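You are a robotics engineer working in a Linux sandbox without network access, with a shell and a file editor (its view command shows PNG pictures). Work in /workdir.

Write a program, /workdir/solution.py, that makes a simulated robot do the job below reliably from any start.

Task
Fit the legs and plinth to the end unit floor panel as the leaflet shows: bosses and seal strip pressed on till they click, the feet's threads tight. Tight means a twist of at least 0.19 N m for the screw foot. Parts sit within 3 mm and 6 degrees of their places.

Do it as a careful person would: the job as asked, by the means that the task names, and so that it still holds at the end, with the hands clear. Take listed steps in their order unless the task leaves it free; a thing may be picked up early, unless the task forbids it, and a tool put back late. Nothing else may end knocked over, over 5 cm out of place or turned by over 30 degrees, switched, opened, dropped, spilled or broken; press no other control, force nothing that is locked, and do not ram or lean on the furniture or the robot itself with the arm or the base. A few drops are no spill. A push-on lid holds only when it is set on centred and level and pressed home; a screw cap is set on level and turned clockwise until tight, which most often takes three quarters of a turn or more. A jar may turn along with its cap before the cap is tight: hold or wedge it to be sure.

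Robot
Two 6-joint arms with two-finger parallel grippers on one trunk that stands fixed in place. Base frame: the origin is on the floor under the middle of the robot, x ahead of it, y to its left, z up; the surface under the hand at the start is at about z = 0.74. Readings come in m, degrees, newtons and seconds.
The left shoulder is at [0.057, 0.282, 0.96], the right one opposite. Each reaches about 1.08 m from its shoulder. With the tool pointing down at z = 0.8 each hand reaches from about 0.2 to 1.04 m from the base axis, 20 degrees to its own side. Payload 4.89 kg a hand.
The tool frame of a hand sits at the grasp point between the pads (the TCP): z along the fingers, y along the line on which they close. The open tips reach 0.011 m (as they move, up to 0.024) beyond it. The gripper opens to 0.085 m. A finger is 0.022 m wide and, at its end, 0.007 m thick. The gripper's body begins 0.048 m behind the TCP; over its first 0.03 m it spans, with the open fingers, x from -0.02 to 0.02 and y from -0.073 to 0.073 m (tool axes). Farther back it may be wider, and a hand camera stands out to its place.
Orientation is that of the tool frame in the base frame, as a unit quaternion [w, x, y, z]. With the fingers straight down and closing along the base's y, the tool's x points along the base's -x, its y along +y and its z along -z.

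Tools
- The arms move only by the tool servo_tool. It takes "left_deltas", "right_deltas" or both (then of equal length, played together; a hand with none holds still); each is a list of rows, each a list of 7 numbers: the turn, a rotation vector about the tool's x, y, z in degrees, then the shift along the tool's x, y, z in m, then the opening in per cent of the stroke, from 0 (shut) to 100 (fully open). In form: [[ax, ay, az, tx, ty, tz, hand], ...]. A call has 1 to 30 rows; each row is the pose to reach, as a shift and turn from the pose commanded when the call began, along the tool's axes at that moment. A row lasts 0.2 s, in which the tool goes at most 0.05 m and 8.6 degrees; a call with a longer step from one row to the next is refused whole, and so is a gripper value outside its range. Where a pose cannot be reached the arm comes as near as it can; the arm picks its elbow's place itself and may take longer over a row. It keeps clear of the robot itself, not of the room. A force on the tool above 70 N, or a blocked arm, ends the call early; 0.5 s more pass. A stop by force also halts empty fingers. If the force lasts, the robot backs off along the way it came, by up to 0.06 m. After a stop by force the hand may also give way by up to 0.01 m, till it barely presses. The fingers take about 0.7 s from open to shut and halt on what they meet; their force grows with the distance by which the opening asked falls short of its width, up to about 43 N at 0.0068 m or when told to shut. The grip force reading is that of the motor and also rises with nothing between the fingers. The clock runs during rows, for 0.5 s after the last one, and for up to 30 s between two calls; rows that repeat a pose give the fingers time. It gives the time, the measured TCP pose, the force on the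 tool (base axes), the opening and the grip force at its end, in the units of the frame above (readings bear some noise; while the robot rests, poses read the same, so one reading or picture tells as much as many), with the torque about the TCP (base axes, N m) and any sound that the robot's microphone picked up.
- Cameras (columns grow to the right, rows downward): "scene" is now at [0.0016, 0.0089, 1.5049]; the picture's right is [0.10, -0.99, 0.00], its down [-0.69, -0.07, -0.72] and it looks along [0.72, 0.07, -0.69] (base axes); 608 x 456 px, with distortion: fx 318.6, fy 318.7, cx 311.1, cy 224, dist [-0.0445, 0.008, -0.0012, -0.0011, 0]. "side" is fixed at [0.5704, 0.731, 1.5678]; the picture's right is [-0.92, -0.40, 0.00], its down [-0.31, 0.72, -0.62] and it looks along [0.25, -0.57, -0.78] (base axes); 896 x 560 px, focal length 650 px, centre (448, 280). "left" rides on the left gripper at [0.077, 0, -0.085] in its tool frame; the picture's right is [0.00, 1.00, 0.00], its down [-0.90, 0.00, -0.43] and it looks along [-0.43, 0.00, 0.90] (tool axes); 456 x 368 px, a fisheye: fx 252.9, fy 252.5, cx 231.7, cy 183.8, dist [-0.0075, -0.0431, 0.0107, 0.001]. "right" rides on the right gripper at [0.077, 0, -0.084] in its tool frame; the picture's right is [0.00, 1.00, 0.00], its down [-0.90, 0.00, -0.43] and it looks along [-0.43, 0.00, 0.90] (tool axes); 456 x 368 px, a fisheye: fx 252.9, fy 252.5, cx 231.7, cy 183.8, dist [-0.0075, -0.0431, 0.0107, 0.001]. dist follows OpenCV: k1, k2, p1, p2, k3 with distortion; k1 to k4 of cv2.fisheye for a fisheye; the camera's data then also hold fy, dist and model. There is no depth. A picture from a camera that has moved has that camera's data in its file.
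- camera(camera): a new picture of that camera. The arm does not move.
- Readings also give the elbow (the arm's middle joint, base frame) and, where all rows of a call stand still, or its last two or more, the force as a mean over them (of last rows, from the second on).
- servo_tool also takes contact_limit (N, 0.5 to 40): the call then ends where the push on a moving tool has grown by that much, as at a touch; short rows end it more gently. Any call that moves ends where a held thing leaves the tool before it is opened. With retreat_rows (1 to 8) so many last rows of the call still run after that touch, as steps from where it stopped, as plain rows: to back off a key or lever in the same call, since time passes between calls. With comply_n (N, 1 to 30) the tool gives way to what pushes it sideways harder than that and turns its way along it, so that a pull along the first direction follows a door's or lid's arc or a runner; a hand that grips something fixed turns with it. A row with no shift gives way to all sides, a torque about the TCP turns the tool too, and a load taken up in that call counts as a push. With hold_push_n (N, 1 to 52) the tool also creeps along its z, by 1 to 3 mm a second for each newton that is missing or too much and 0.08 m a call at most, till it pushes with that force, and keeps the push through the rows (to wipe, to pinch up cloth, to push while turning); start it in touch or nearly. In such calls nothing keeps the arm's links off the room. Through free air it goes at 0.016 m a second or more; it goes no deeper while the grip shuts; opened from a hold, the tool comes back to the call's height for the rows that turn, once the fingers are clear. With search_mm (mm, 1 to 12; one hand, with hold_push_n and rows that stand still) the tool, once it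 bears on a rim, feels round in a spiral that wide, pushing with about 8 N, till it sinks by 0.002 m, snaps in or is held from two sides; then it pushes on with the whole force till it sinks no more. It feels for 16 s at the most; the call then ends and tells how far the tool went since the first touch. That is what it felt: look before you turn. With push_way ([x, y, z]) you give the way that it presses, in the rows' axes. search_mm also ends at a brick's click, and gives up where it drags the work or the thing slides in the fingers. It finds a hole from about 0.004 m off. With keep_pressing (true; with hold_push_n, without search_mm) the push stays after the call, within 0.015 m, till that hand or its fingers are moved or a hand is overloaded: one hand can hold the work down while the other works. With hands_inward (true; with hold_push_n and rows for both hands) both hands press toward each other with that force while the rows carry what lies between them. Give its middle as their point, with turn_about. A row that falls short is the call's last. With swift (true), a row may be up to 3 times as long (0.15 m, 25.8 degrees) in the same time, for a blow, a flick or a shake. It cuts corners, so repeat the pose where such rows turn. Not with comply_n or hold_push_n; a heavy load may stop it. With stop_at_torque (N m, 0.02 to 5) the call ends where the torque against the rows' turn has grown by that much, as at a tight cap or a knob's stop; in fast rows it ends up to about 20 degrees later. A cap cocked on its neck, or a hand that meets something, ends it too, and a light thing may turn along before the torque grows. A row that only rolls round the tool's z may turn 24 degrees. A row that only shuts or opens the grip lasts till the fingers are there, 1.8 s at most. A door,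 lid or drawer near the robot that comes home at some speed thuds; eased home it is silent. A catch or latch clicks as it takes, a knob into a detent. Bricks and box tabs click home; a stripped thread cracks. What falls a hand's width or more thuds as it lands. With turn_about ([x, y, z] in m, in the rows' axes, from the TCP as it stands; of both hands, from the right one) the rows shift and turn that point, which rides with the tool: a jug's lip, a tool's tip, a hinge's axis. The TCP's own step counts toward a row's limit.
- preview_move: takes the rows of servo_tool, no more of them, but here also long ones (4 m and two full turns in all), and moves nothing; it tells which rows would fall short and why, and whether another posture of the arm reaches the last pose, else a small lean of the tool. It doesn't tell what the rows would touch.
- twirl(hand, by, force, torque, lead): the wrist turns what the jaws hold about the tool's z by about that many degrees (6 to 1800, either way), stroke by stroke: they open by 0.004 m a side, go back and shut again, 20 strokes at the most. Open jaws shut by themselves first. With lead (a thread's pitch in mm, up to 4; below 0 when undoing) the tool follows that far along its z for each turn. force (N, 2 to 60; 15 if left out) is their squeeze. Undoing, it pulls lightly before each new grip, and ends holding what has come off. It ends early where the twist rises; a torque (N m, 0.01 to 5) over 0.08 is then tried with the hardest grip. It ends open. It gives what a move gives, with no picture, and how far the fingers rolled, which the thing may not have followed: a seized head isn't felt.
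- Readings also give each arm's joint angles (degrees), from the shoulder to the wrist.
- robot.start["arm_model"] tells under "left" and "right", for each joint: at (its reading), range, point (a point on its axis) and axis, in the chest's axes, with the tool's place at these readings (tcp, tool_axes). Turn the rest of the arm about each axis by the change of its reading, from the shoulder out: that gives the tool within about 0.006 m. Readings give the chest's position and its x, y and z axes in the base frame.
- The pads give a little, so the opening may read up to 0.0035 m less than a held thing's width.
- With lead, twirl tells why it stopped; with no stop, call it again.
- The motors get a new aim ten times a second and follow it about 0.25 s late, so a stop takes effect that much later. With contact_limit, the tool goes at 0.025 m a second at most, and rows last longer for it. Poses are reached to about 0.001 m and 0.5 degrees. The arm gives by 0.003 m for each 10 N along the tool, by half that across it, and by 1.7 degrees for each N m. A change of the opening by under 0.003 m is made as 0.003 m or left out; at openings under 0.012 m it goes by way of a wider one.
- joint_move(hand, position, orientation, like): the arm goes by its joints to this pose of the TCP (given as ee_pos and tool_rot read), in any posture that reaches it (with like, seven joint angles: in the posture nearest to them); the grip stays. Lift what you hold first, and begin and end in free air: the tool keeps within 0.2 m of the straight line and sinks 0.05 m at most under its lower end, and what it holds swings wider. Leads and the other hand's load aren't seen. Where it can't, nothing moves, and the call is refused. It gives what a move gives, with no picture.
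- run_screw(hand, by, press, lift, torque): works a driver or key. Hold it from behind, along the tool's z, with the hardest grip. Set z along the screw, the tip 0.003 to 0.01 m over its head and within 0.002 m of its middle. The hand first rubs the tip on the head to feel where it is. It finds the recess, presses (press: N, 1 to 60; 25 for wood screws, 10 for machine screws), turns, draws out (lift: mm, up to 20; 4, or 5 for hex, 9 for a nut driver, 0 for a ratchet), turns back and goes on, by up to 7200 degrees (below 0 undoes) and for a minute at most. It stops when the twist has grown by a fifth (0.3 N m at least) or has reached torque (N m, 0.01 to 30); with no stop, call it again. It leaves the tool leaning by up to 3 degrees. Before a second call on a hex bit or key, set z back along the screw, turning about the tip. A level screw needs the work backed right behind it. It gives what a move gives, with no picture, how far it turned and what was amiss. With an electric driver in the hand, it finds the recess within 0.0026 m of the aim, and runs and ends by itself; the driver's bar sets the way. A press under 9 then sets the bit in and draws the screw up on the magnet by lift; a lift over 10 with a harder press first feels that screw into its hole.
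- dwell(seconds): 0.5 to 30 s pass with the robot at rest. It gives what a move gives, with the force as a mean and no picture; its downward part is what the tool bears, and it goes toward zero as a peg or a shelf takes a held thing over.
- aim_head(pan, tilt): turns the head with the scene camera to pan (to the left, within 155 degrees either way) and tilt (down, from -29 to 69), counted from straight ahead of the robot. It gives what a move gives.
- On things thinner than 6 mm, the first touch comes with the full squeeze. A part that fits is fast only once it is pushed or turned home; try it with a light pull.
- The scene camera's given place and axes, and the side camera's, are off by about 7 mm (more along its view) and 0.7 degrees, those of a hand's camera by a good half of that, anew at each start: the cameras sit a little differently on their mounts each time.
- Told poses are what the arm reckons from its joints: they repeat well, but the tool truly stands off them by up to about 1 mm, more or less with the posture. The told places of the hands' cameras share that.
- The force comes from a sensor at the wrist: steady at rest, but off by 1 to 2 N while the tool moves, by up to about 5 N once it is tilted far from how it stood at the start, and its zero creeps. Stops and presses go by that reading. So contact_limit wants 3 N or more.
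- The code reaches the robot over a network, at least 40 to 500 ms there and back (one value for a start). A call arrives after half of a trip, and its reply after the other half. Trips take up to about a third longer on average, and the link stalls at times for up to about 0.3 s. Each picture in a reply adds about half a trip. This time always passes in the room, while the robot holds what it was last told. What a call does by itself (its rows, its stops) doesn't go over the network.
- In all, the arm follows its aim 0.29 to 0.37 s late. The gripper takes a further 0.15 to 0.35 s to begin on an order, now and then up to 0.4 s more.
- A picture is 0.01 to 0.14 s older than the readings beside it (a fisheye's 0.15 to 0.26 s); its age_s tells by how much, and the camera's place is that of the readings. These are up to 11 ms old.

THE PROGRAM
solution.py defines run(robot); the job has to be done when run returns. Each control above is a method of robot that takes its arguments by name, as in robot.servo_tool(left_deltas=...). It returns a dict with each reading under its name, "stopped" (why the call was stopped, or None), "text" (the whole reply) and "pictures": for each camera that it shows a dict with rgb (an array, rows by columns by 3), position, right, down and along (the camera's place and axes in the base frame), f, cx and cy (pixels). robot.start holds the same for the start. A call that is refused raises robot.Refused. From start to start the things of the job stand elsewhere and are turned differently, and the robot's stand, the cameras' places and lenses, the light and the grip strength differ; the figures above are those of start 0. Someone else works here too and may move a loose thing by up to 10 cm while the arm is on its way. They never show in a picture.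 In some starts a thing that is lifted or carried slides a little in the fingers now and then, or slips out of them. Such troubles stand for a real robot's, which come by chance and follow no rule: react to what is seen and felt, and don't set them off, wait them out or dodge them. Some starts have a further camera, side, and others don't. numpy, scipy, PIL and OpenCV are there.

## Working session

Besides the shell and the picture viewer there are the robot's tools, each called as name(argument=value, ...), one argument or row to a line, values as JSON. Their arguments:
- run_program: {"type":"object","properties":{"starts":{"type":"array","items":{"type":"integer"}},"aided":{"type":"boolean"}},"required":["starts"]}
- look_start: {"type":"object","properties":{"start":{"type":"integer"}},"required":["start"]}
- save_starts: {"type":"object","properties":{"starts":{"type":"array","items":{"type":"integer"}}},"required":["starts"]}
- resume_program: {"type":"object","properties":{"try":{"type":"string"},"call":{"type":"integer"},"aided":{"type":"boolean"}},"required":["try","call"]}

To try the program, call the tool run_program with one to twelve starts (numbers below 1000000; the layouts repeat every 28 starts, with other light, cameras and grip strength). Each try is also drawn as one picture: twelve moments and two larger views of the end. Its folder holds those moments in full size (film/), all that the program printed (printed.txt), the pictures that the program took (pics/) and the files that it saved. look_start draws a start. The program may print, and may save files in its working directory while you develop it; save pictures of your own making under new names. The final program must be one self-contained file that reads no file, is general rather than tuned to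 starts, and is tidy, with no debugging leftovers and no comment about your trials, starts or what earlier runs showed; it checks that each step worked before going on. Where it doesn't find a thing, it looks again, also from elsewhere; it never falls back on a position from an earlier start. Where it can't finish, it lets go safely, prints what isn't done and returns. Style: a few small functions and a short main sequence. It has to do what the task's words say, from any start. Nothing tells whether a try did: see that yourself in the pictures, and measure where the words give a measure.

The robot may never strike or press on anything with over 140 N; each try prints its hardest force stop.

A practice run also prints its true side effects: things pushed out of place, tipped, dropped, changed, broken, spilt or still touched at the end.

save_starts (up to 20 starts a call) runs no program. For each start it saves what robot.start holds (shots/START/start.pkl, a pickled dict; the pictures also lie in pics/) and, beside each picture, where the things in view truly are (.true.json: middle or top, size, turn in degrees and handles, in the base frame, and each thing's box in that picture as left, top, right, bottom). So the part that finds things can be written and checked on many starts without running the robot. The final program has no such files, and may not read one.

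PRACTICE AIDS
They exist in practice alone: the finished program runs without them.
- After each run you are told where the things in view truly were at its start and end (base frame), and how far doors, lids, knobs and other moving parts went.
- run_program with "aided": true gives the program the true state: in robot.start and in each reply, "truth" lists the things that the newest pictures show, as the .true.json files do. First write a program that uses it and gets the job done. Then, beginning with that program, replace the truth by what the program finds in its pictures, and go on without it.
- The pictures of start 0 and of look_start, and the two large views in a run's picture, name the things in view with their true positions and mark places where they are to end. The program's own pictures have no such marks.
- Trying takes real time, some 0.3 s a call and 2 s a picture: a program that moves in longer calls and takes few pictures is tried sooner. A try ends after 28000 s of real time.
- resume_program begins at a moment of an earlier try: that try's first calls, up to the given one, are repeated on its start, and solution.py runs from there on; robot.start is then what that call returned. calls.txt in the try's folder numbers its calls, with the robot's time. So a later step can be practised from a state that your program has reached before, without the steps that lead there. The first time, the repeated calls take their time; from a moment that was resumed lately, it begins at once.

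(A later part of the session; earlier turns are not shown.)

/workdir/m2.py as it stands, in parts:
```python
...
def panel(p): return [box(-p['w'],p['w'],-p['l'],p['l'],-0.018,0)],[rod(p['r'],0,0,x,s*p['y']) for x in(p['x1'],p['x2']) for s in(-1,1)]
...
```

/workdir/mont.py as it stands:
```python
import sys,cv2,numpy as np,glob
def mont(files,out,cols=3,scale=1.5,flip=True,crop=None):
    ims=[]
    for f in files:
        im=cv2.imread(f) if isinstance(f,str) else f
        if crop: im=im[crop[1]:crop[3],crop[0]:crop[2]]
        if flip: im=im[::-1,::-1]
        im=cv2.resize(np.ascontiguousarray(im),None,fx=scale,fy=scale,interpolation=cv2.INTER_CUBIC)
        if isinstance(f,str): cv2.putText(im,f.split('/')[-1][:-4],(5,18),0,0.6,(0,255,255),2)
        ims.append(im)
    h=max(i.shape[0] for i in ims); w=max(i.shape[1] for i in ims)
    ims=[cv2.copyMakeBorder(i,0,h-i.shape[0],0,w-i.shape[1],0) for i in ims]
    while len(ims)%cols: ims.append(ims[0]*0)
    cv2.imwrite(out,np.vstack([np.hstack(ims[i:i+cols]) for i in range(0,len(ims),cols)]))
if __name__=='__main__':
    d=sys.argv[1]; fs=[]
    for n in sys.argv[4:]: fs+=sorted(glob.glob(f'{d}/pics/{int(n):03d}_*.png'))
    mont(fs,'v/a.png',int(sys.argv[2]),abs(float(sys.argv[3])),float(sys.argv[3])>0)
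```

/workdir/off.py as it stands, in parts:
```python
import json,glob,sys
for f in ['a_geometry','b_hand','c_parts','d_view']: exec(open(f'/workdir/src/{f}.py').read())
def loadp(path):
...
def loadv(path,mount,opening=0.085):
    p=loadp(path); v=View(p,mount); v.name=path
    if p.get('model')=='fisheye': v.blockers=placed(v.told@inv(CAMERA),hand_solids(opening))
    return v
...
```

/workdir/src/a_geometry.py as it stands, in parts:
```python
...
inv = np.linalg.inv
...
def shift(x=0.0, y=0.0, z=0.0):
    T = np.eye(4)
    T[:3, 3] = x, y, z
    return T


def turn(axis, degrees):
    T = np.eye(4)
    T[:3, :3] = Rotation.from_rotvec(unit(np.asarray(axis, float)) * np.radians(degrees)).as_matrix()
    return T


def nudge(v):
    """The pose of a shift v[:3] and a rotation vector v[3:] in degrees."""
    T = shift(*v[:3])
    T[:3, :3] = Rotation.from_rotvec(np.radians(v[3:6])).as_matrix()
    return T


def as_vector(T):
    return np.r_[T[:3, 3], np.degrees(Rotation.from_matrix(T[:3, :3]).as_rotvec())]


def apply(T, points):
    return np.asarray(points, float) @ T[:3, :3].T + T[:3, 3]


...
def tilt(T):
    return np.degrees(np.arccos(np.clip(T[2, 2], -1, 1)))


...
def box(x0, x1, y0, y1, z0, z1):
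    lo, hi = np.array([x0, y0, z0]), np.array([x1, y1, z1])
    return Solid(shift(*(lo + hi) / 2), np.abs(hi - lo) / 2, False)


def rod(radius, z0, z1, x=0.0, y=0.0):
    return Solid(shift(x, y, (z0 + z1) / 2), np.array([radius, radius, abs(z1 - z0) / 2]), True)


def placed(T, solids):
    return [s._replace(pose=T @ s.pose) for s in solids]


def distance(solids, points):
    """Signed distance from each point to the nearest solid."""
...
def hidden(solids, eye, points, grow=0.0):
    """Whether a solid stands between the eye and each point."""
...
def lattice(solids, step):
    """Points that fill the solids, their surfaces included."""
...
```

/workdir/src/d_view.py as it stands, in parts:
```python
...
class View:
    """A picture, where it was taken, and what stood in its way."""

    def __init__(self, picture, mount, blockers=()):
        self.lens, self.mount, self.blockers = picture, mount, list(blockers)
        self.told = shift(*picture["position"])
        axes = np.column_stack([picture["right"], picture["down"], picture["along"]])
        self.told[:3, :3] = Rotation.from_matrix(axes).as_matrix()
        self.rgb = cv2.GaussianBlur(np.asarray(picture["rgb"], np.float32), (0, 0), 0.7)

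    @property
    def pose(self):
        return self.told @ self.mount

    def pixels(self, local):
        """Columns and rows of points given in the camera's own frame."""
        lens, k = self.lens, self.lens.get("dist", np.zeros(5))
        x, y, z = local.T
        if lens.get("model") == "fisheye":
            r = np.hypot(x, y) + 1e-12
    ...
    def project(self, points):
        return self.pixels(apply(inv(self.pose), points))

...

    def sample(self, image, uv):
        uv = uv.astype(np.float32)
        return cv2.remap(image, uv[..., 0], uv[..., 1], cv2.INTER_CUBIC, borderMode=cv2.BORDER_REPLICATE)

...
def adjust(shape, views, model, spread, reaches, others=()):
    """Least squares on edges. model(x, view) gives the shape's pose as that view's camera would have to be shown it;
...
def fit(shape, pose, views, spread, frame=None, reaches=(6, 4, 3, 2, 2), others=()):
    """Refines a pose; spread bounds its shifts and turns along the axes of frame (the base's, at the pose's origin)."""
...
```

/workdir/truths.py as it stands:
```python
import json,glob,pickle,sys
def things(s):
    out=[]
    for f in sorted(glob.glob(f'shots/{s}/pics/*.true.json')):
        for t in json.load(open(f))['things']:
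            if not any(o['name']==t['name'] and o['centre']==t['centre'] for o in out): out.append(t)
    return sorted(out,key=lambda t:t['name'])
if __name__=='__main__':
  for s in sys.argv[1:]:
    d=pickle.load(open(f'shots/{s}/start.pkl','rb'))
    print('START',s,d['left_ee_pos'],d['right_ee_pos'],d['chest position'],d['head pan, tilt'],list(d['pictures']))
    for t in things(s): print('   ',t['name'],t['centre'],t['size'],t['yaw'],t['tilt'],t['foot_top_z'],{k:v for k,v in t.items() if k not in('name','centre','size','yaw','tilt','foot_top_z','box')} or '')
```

```bash
cd /workdir; cat > src/c_parts.py <<'E'
# ---------------------------------------------------------------- the parts

TABLE = 0.74
THICKNESS = 0.018
LEGS = [(x, y) for x in (0.0335, -0.0615) for y in (0.105, -0.105)]

# Colours as (log red/green, log blue/green, darkest, brightest), relative to the table's green.
GREEN, WOOD = (0, 0, -1.6, 0.8), (0.27, -0.12, -1.6, 0.8)
ORANGE, BLUE = (0.62, -0.55, -1.6, 0.8), (-0.3, 0.7, -2.6, 0.3)


def grey(darkest, brightest):
    return 0.085, 0.2, darkest, brightest


class Shape:
    """A kind of part. marks are further edges on it; rests are the tilts (axis, degrees) at which it can lie,
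    the usual ones first; period is the turn about its z after which it looks the same (0: any turn)."""

    def __init__(self, name, solids, colour, marks=(), rests=((Y, 0),), usual=1, period=360, step=0.003):
        self.name, self.solids, self.colour, self.drawn = name, solids, colour, solids + list(marks)
        self.rests, self.usual, self.period, self.step = rests, usual, period, step
        self.points = lattice(solids, 0.008)
        self.middle = self.points.mean(0)


def both(make):
    return [solid for s in (1, -1) for solid in make(s)]


PANEL = Shape("floor panel", [box(-0.0995, 0.0995, -0.15, 0.15, -THICKNESS, 0)], grey(0.1, 1.2),
              [rod(0.007, 0, 0, x, y) for x, y in LEGS], step=0.004)
BOSS = Shape("leg boss", [rod(0.029, 0, 0.003), rod(0.0207, 0.003, 0.0315), rod(0.0065, -0.011, 0)], grey(-3.5, -0.4),
             [rod(0.0147, 0.0315, 0.0315)], [(Y, 0), (Y, 26), (Y, 106), (Y, 180)], usual=2, period=0)
TUBE = Shape("leg tube", [rod(0.0163, 0.026, 0.13), rod(0.0142, 0, 0.026)], grey(-3.5, 0.35),
             [rod(0.011, 0.13, 0.13)], [(Y, 0), (Y, 90)], period=0)
FOOT = Shape("screw foot", [rod(0.0277, 0.0325, 0.0415), rod(0.01, 0, 0.0325)], grey(-3.5, 0.1),
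             rests=[(Y, 0), (Y, 61.5), (Y, 180)], period=0)
RING = Shape("peg ring", [rod(0.0206, 0, 0.0135), box(0.02, 0.0446, -0.006, 0.006, 0, 0.012),
                          rod(0.003, 0.012, 0.029, 0.0415)], ORANGE,
             [rod(0.017, 0.0135, 0.0135)], [(Y, 0), (Y, 164), (X, 90), (X, -90)], step=0.002)
BOARD = Shape("plinth board", [box(-0.008, 0.008, -0.15, 0.15, 0, 0.09)] + both(lambda s: [
    box(-0.008, 0.008, s * 0.0452, s * 0.15, 0.09, 0.14), box(-0.0237, -0.008, s * 0.094, s * 0.116, 0.046, 0.054)]), BLUE,
    both(lambda s: [box(-0.009, -0.008, s * 0.085, s * 0.125, 0.0375, 0.0625)]), step=0.004)
GRILLE = Shape("vent grille", [box(-0.008, 0.008, -0.044, 0.044, 0, 0.05)] + both(lambda s: [
    box(s * 0.009, s * 0.011, -0.051, 0.051, 0, 0.04)]), grey(-1.6, 0.7), rests=[(Y, 0), (Y, 90)], period=180)
STRIP = Shape("seal strip", [box(-0.0105, 0.0105, -0.15, 0.15, 0, 0.012)], grey(-0.7, 1.2), period=180, step=0.005)
KIT = {PANEL: 1, BOARD: 1, STRIP: 1, GRILLE: 1, RING: 2, TUBE: 4, BOSS: 4, FOOT: 4}


E
cat > src/d_w_search.py <<'E'
# ---------------------------------------------------------------- finding parts

VOXEL = 0.005


def likeness(tone, colour):
    """How well colours (from View.tone) match a colour, 0 to 1."""
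    red, blue, darkest, brightest = colour
    width = 0.055 + 0.3 * np.hypot(red, blue) * (colour in (ORANGE, BLUE)) + 0.03 * np.clip(-tone[..., 2], 0, 3)
    off = np.hypot(tone[..., 0] - red, tone[..., 1] - blue) / width
    beyond = np.maximum(np.maximum(darkest - tone[..., 2], tone[..., 2] - brightest), 0) / 0.15
    return np.exp(-0.5 * (np.maximum(off - 1, 0) ** 2 + beyond ** 2))


class Volume:
    """The space over a patch of the table, with the colour that each view sees through each voxel."""

    def __init__(self, views, low, high):
        self.origin = np.array([*low, TABLE + VOXEL / 2])
        axes = [np.arange(a, b, VOXEL) for a, b in zip(self.origin, [*high, TABLE + 0.155])]
        grid = np.stack(np.meshgrid(*axes, indexing="ij"), -1)
        self.size, self.points, self.views = grid.shape[:3], grid.reshape(-1, 3), views
        self.index = [view.pixel_index(self.points) for view in views]
        self.seen = sum((i >= 0).astype(np.float32) for i in self.index)

    def filled(self, colour):
        """For each voxel, how well the views agree that it has the colour."""
        total = sum(np.append(likeness(view.tone, colour).ravel(), 0)[i] for view, i in zip(self.views, self.index))
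        return ((total / np.maximum(self.seen, 1.5)) ** 3).reshape(self.size).astype(np.float32)


def resting_poses(shape, usual):
    """The poses in which a part can lie over the origin, on the table or on something as thick as the panel."""
    poses = []
    for axis, angle in shape.rests[:shape.usual if usual else None]:
        lying = turn(axis, angle) @ shift(*-shape.middle)
        lying = shift(z=TABLE - apply(lying, shape.points)[:, 2].min()) @ lying
        period = shape.period if angle % 180 == 0 else 360
        floors = [0] if usual or shape in (PANEL, BOARD) else [0, THICKNESS]
        if shape is BOSS and angle == 0:
            floors = [THICKNESS - 0.011]
        if shape is BOARD:
            floors = [0.006]
        turns = np.arange(0, period or 1, 5 if np.ptp(shape.points) > 0.2 else 15)
        poses += [shift(z=floor) @ turn(Z, way) @ lying for floor in floors for way in turns]
    return poses


def guesses(shape, volume, usual, count):
    """The likeliest poses by colour alone: the part's inside has its colour, and the space around it has not."""
    filled = volume.filled(shape.colour)
    pad = int(np.ptp(shape.points, axis=0).max() / VOXEL) + 4
    padded = np.pad(filled, ((pad, pad), (pad, pad), (0, 0)))
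    random = np.random.default_rng(0)
    cloud = random.uniform(shape.points.min(0) - 0.016, shape.points.max(0) + 0.016, (20000, 3))
    depth = distance(shape.solids, cloud)
    inside, around = cloud[depth < -0.001][:70], cloud[(depth > 0.007) & (depth < 0.016)][:110]
    poses, scores = resting_poses(shape, usual), []
    for pose in poses:
        means = []
        for points in (inside, around):
            cells = np.round((apply(pose, points) - volume.origin[2] * Z) / VOXEL).astype(int)
            cells = cells[(cells[:, 2] >= 0) & (cells[:, 2] < filled.shape[2])] + [pad, pad, 0]
            means.append(sum(padded[i:i + filled.shape[0], j:j + filled.shape[1], k] for i, j, k in cells) / len(cells))
        scores.append(means[0] - 0.8 * means[1])
    scores = np.array(scores)
    best = scores.max(0)
    peaks = np.argwhere((best == ndimage.maximum_filter(best, 5)) & (best > 0.08))
    found = []
    for i, j in sorted(peaks, key=lambda p: -best[tuple(p)])[:count]:
        nearby = scores[:, max(i - 2, 0):i + 3, max(j - 2, 0):j + 3]
        chosen = []
        for k in np.argsort(-nearby.max((1, 2)))[:40]:
            if len(chosen) < (3 if usual else 6) and all(differ(shape, poses[k], poses[c]) for c in chosen):
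                chosen.append(k)
                offset = np.add(np.unravel_index(nearby[k].argmax(), nearby[k].shape), [max(i - 2, 0), max(j - 2, 0)])
                found.append(shift(*(volume.origin[:2] + VOXEL * offset)) @ poses[k])
    return found


def differ(shape, a, b):
    axes = [2] if shape.period == 0 else [0, 2]
    return abs(a[2, 3] - b[2, 3]) > 0.01 or min(a[:3, i] @ b[:3, i] for i in axes) < 0.93


def colour_support(shape, pose, views, others=()):
    """The share of the part's picture that has the part's colour."""
    points = apply(pose, shape.points[distance(shape.solids, shape.points) < 0.0005][::3] * 0.92 + shape.middle * 0.08)
    if shape is RING:
        points = points[np.linalg.norm(apply(inv(pose), points)[:, :2], axis=1) > 0.016]
    shares = []
    for view in views:
        index = view.pixel_index(points[~hidden(others, view.pose[:3, 3], points)])
        shares.append(likeness(view.tone.reshape(-1, 3)[index[index >= 0]], shape.colour))
    shares = np.concatenate(shares)
    return shares.mean() if len(shares) > 5 else 0.0


def settle(shape, pose, views, others=(), reaches=(6, 4, 3, 2, 2)):
    """Fits a resting part to the views; returns its pose and a score from 0 to 1."""
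    spread = [0.004, 0.004, 0.0003, 0.05, 0.05, 8]
    pose, support = fit(shape, pose, views, spread, shift(*apply(pose, shape.middle)), reaches, others)
    return pose, support * colour_support(shape, pose, views, others)


def best_views(views, pose, shape, count):
    points = apply(pose, shape.points[::5])
    worth = [np.mean(v.pixel_index(points) >= 0) / np.linalg.norm(v.pose[:3, 3] - points.mean(0)) for v in views]
    return [views[i] for i in np.argsort(worth)[::-1][:count] if worth[i] > 0]


def overlap(a, a_pose, b, b_pose):
    return distance(placed(b_pose, b.solids), apply(a_pose, a.points)).min() < -0.004 or \
        distance(placed(a_pose, a.solids), apply(b_pose, b.points)).min() < -0.004


def candidates(shape, volume, usual, count, others=()):
    """(score, shape, pose) for the places where the part may be."""
    found = []
    for guess in guesses(shape, volume, usual, count):
        views = best_views(volume.views, guess, shape, 4)
        if views and colour_support(shape, guess, views, others) > 0.35:
            pose, score = settle(shape, guess, views, others)
            found.append((score, shape, pose))
    return sorted(found, key=lambda f: -f[0])


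E
python3 - <<'E'
s=open('/workdir/src/d_view.py').read()
s=s.replace('''        self.rgb = cv2.GaussianBlur(np.asarray(picture["rgb"], np.float32), (0, 0), 0.7)
''','''        self.rgb = cv2.GaussianBlur(np.asarray(picture["rgb"], np.float32), (0, 0), 0.7)
        log = np.log(self.rgb + 4)
        tone = np.dstack([log[..., 0] - log[..., 1], log[..., 2] - log[..., 1], log[..., 1]])
        green = np.array([-0.06, -0.24, 4.95])
        for width in (0.12, 0.06, 0.04):
            table = (np.hypot(tone[..., 0] - green[0], (tone[..., 1] - green[1]) / 1.5) < width) & (tone[..., 2] > 3.8)
            if table.sum() > 1500:
                green = np.median(tone[table], axis=0)
        self.tone = tone - green
        self.open_pixels = None
''')
s=s.replace('''    def sample(self, image, uv):''','''    def pixel_index(self, points):
        """Each point's index in the flattened picture; -1 if it is outside or behind the hand."""
        rows, columns = self.rgb.shape[:2]
        if self.open_pixels is None:
            blocked = np.zeros((rows, columns), np.uint8)
            for solid in self.blockers:
                corners = apply(inv(self.pose), lattice([solid], 0.01))
                cv2.fillConvexPoly(blocked, cv2.convexHull(self.pixels(corners).round().astype(np.int32)), 1)
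            self.open_pixels = cv2.dilate(blocked, np.ones((7, 7), np.uint8)).ravel() == 0
        uv = self.project(points)
        index = np.where(self.inside(uv), uv[:, 1].round() * columns + uv[:, 0].round(), -1).astype(np.int32)
        return np.where(self.open_pixels[index], index, -1)

    def sample(self, image, uv):''')
s=s.replace('''    def __init__(self, picture, mount, blockers=()):
        self.lens, self.mount, self.blockers = picture, mount, list(blockers)''','''    def __init__(self, picture, mount, blockers=()):
        self.lens, self.mount, self.blockers = picture, mount, list(blockers)''')
s+='''def calibrate(views, panel):
    """Finds how one hand's camera really sits on its mount, from its views of the panel."""
    mount = views[0].mount

    def model(x, view):
        return view.pose @ inv(view.told @ mount @ nudge(x[:6])) @ panel @ nudge(x[6:])

    spread = [0.003] * 3 + [0.4] * 3 + [0.005, 0.005, 0.0003, 0.02, 0.02, 2]
    x, support = adjust(PANEL, views, model, spread, (10, 8, 6, 4, 3, 2, 2))
    return mount @ nudge(x[:6]), panel @ nudge(x[6:]), support


'''
open('/workdir/src/d_view.py','w').write(s)
s=open('/workdir/off.py').read()
s=s.replace("for f in ['a_geometry','b_hand','c_parts','d_view']: exec(open(f'/workdir/src/{f}.py').read())","for f in sorted(glob.glob('/workdir/src/[a-z]_*.py')): exec(compile(open(f).read(),f,'exec'))")
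open('/workdir/off.py','w').write(s)
E
cat > t_survey.py <<'E'
from off import *
from truths import things
import time
NAMES={'end unit floor panel':PANEL,'leg boss':BOSS,'leg tube':TUBE,'screw foot':FOOT,'plinth peg ring':RING,'notched plinth board':BOARD,'plinth vent grille':GRILLE}
for d in sys.argv[1:]:
    st=int(d.split('start')[1])%28; t0=time.time()
    V={h:[loadv(f,np.eye(4)) for f in sorted(glob.glob(d+f'/pics/*_{h}.png'))[1:6]] for h in('left','right')}
    vol=Volume(V['left'][:1]+V['right'][:1],(0.6,-0.3),(1.0,0.4))
    c=candidates(PANEL,vol,True,2); print(d,[(round(s,2),as_vector(p).round(3)) for s,_,p in c],round(time.time()-t0,1))
    for h in V:
        M,P,s=calibrate(V[h],c[0][2]); print(h,(as_vector(M)*[1e3,1e3,1e3,1,1,1]).round(2),as_vector(P).round(4),round(s,2),[ (1000*(fit(PANEL,P,[View(v.lens,M,v.blockers)],[.003,.003,1e-6,1e-3,1e-3,1])[0]-P)[:2,3]).round(1) for v in V[h]])
        for v in V[h]: v.mount=M
    vol=Volume(V['left']+V['right'],(0.58,P[1,3]-0.52),(1.04,P[1,3]+0.44)); print('vol',round(time.time()-t0,1))
    T=things(st); ims=[]
    for sh,n in KIT.items():
        if sh is PANEL: continue
        c=candidates(sh,vol,True,n+4); out=[]; kept=[]
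        for s,_,p in c:
            if any(overlap(sh,p,sh,q) for q in kept): continue
            kept.append(p)
            m=apply(p,(sh.points.min(0)+sh.points.max(0))/2); tr=[np.linalg.norm(np.array(t['centre'])[:2]-m[:2]) for t in T if NAMES[t['name']] is sh] or [1]
            out.append(f'{s:.2f}@({m[0]:.3f},{m[1]:.3f}) t{tilt(p):.0f} '+(f'e{min(tr)*1000:.1f}' if min(tr)<.03 else '??'))
        print('  ',sh.name,'|'.join(out),round(time.time()-t0,1))
E
export OMP_NUM_THREADS=1; python3 t_survey.py runs/006_start1 runs/006_start15
```

```text
runs/006_start1 [(np.float64(0.43), array([ 7.8200e-01,  3.3000e-02,  7.5800e-01,  2.0000e-03,  4.0000e-03,
       -1.7816e+02])), (np.float64(0.38), array([ 0.786,  0.033,  0.758,  0.005, -0.006,  1.979])), (np.float64(0.19), array([0.836, 0.035, 0.758, 0.003, 0.   , 2.144])), (np.float64(0.19), array([ 7.890e-01,  2.500e-02,  7.580e-01, -2.000e-03, -0.000e+00,
       -4.417e+01])), (np.float64(0.19), array([ 8.2800e-01,  2.8000e-02,  7.5800e-01, -1.0000e-03,  0.0000e+00,
       -2.4728e+01])), (np.float64(0.18), array([8.2500e-01, 2.3000e-02, 7.5800e-01, 2.0000e-03, 1.0000e-03,
       2.4592e+01]))] 1.4
left [ 0.11 -0.23  0.94 -0.26  0.27 -0.07] [ 7.844000e-01  3.030000e-02  7.579000e-01  1.240000e-02 -1.700000e-03
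 -1.781416e+02] 0.68 [array([ 0.2, -1.4]), array([-0.6,  1.7]), array([0.4, 0.4]), array([-0.2, -0.7]), array([ 0.1, -0.1])]
right [-1.06 -0.65  3.95  0.28  0.04  0.13] [ 7.854000e-01  3.140000e-02  7.580000e-01  4.000000e-03  2.200000e-02
 -1.781289e+02] 0.71 [array([0. , 0.9]), array([-1.5, -1.7]), array([ 0.4, -0.2]), array([-0.1,  0.4]), array([0.1, 0.2])]
vol 3.8
   plinth board 0.63@(0.992,-0.100) t0 e17.3|0.29@(1.035,-0.101) t0 ?? 8.2
   seal strip 0.67@(0.631,-0.012) t0 ??|0.35@(0.592,-0.254) t0 ??|0.34@(0.878,0.035) t0 ?? 9.9
   vent grille 0.68@(0.952,0.125) t0 e0.7|0.31@(0.629,0.060) t0 ??|0.30@(0.590,-0.302) t0 ??|0.29@(0.590,-0.409) t0 ?? 12.0
   peg ring 0.71@(0.739,-0.217) t0 e1.6|0.28@(0.906,-0.214) t0 ??|0.17@(0.969,-0.171) t0 ?? 14.4
   leg tube 0.66@(0.628,0.330) t0 e1.9|0.65@(0.699,0.370) t0 e1.6|0.62@(0.623,0.195) t0 e2.2|0.60@(0.765,0.233) t0 e0.7|0.35@(1.032,0.341) t0 ??|0.30@(1.028,0.139) t0 ??|0.25@(0.589,-0.212) t0 ??|0.24@(0.591,-0.301) t0 ?? 15.1
   leg boss 0.60@(0.992,0.325) t26 e0.7|0.45@(0.854,0.234) t26 e0.9|0.44@(0.854,0.318) t26 e0.7|0.42@(0.936,0.231) t26 e1.6|0.38@(0.688,-0.322) t26 ??|0.34@(0.903,-0.457) t26 ??|0.34@(0.998,-0.462) t26 ?? 17.6
   screw foot 0.65@(0.685,-0.320) t0 e1.0|0.64@(0.768,-0.332) t0 e1.2|0.62@(0.799,-0.430) t0 e1.1|0.45@(0.907,-0.347) t0 ??|0.33@(0.862,0.323) t0 ??|0.30@(0.865,0.236) t0 ??|0.29@(0.634,0.332) t0 ?? 18.2
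runs/006_start15 [(np.float64(0.53), array([ 0.81 , -0.023,  0.758,  0.018,  0.012, -4.627])), (np.float64(0.52), array([ 8.02000e-01, -2.20000e-02,  7.58000e-01,  1.50000e-02,
       -2.50000e-02,  1.75303e+02])), (np.float64(0.32), array([ 0.848, -0.025,  0.758,  0.017,  0.   , -4.969])), (np.float64(0.22), array([ 8.2600e-01, -2.0000e-02,  7.5800e-01, -0.0000e+00, -1.0000e-03,
       -2.4494e+01])), (np.float64(0.21), array([ 8.3500e-01, -2.8000e-02,  7.5800e-01,  1.0000e-03,  0.0000e+00,
        1.8143e+01])), (np.float64(0.21), array([ 8.4800e-01, -1.8000e-02,  7.5800e-01,  1.0000e-03,  1.0000e-03,
       -2.8895e+01]))] 1.4
left [ 1.02 -2.41 -2.55 -0.06 -0.05 -0.16] [ 0.808  -0.0223  0.7577  0.015   0.011  -4.5709] 0.83 [array([-0.1, -0.4]), array([-0.7,  0.4]), array([ 0.6, -0.4]), array([-0. ,  0.3]), array([0. , 0.3])]
right [-1.65  2.13  1.39 -0.36 -0.06 -0.08] [ 0.8072 -0.0222  0.7578  0.0294  0.0133 -4.6283] 0.84 [array([0.1, 0.2]), array([-0.4, -1.3]), array([ 0.1, -0. ]), array([-0. ,  0.1]), array([0.1, 0.1])]
vol 3.3
   plinth board 0.68@(0.991,-0.150) t0 e16.3|0.34@(1.036,-0.142) t0 ?? 7.9
   seal strip 0.76@(0.656,-0.014) t0 ??|0.40@(0.591,-0.397) t0 ?? 9.6
   vent grille 0.37@(0.590,-0.427) t0 ??|0.35@(0.590,-0.343) t0 ?? 11.5
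   peg ring 0.80@(0.693,-0.270) t0 e0.9|0.65@(0.733,-0.352) t0 e0.6|0.28@(0.906,0.294) t0 ??|0.20@(0.968,-0.078) t0 ??|0.19@(0.972,-0.222) t0 ?? 13.9
   leg tube 0.76@(0.619,0.187) t0 e0.6|0.71@(0.685,0.183) t0 e0.8|0.70@(0.767,0.183) t0 e1.3|0.69@(0.622,0.268) t0 e0.6|0.35@(1.027,0.327) t0 ??|0.33@(0.589,-0.363) t0 ??|0.30@(0.587,-0.167) t0 ??|0.29@(0.589,-0.333) t0 ?? 14.6
   leg boss 0.66@(0.937,0.183) t0 e0.9|0.56@(0.951,0.320) t26 e0.4|0.49@(0.856,0.183) t26 e2.1|0.45@(0.759,0.319) t26 e1.2|0.43@(0.927,-0.249) t26 ??|0.42@(0.999,-0.515) t26 ??|0.37@(0.903,-0.504) t26 ??|0.29@(0.627,0.269) t26 ?? 17.3
   screw foot 0.73@(0.915,-0.247) t0 ??|0.72@(0.684,-0.445) t0 e0.7|0.65@(0.833,-0.484) t0 e0.8|0.57@(0.824,-0.397) t0 e0.3|0.48@(0.754,0.317) t0 ??|0.45@(0.852,0.186) t0 ??|0.37@(1.007,-0.512) t0 ??|0.33@(0.632,0.270) t0 ?? 17.9
```

```bash
cd /workdir; python3 -c "
from mont import *
d='runs/006_start1'
fs=sorted(glob.glob(d+'/pics/*_left.png'))[1:]; fr=sorted(glob.glob(d+'/pics/*_right.png'))[1:]
d='runs/006_start15'
mont(fs+fr+sorted(glob.glob(d+'/pics/*_left.png'))[1:],'v/a.png',5,0.85)"
```

```text
(no output)
```

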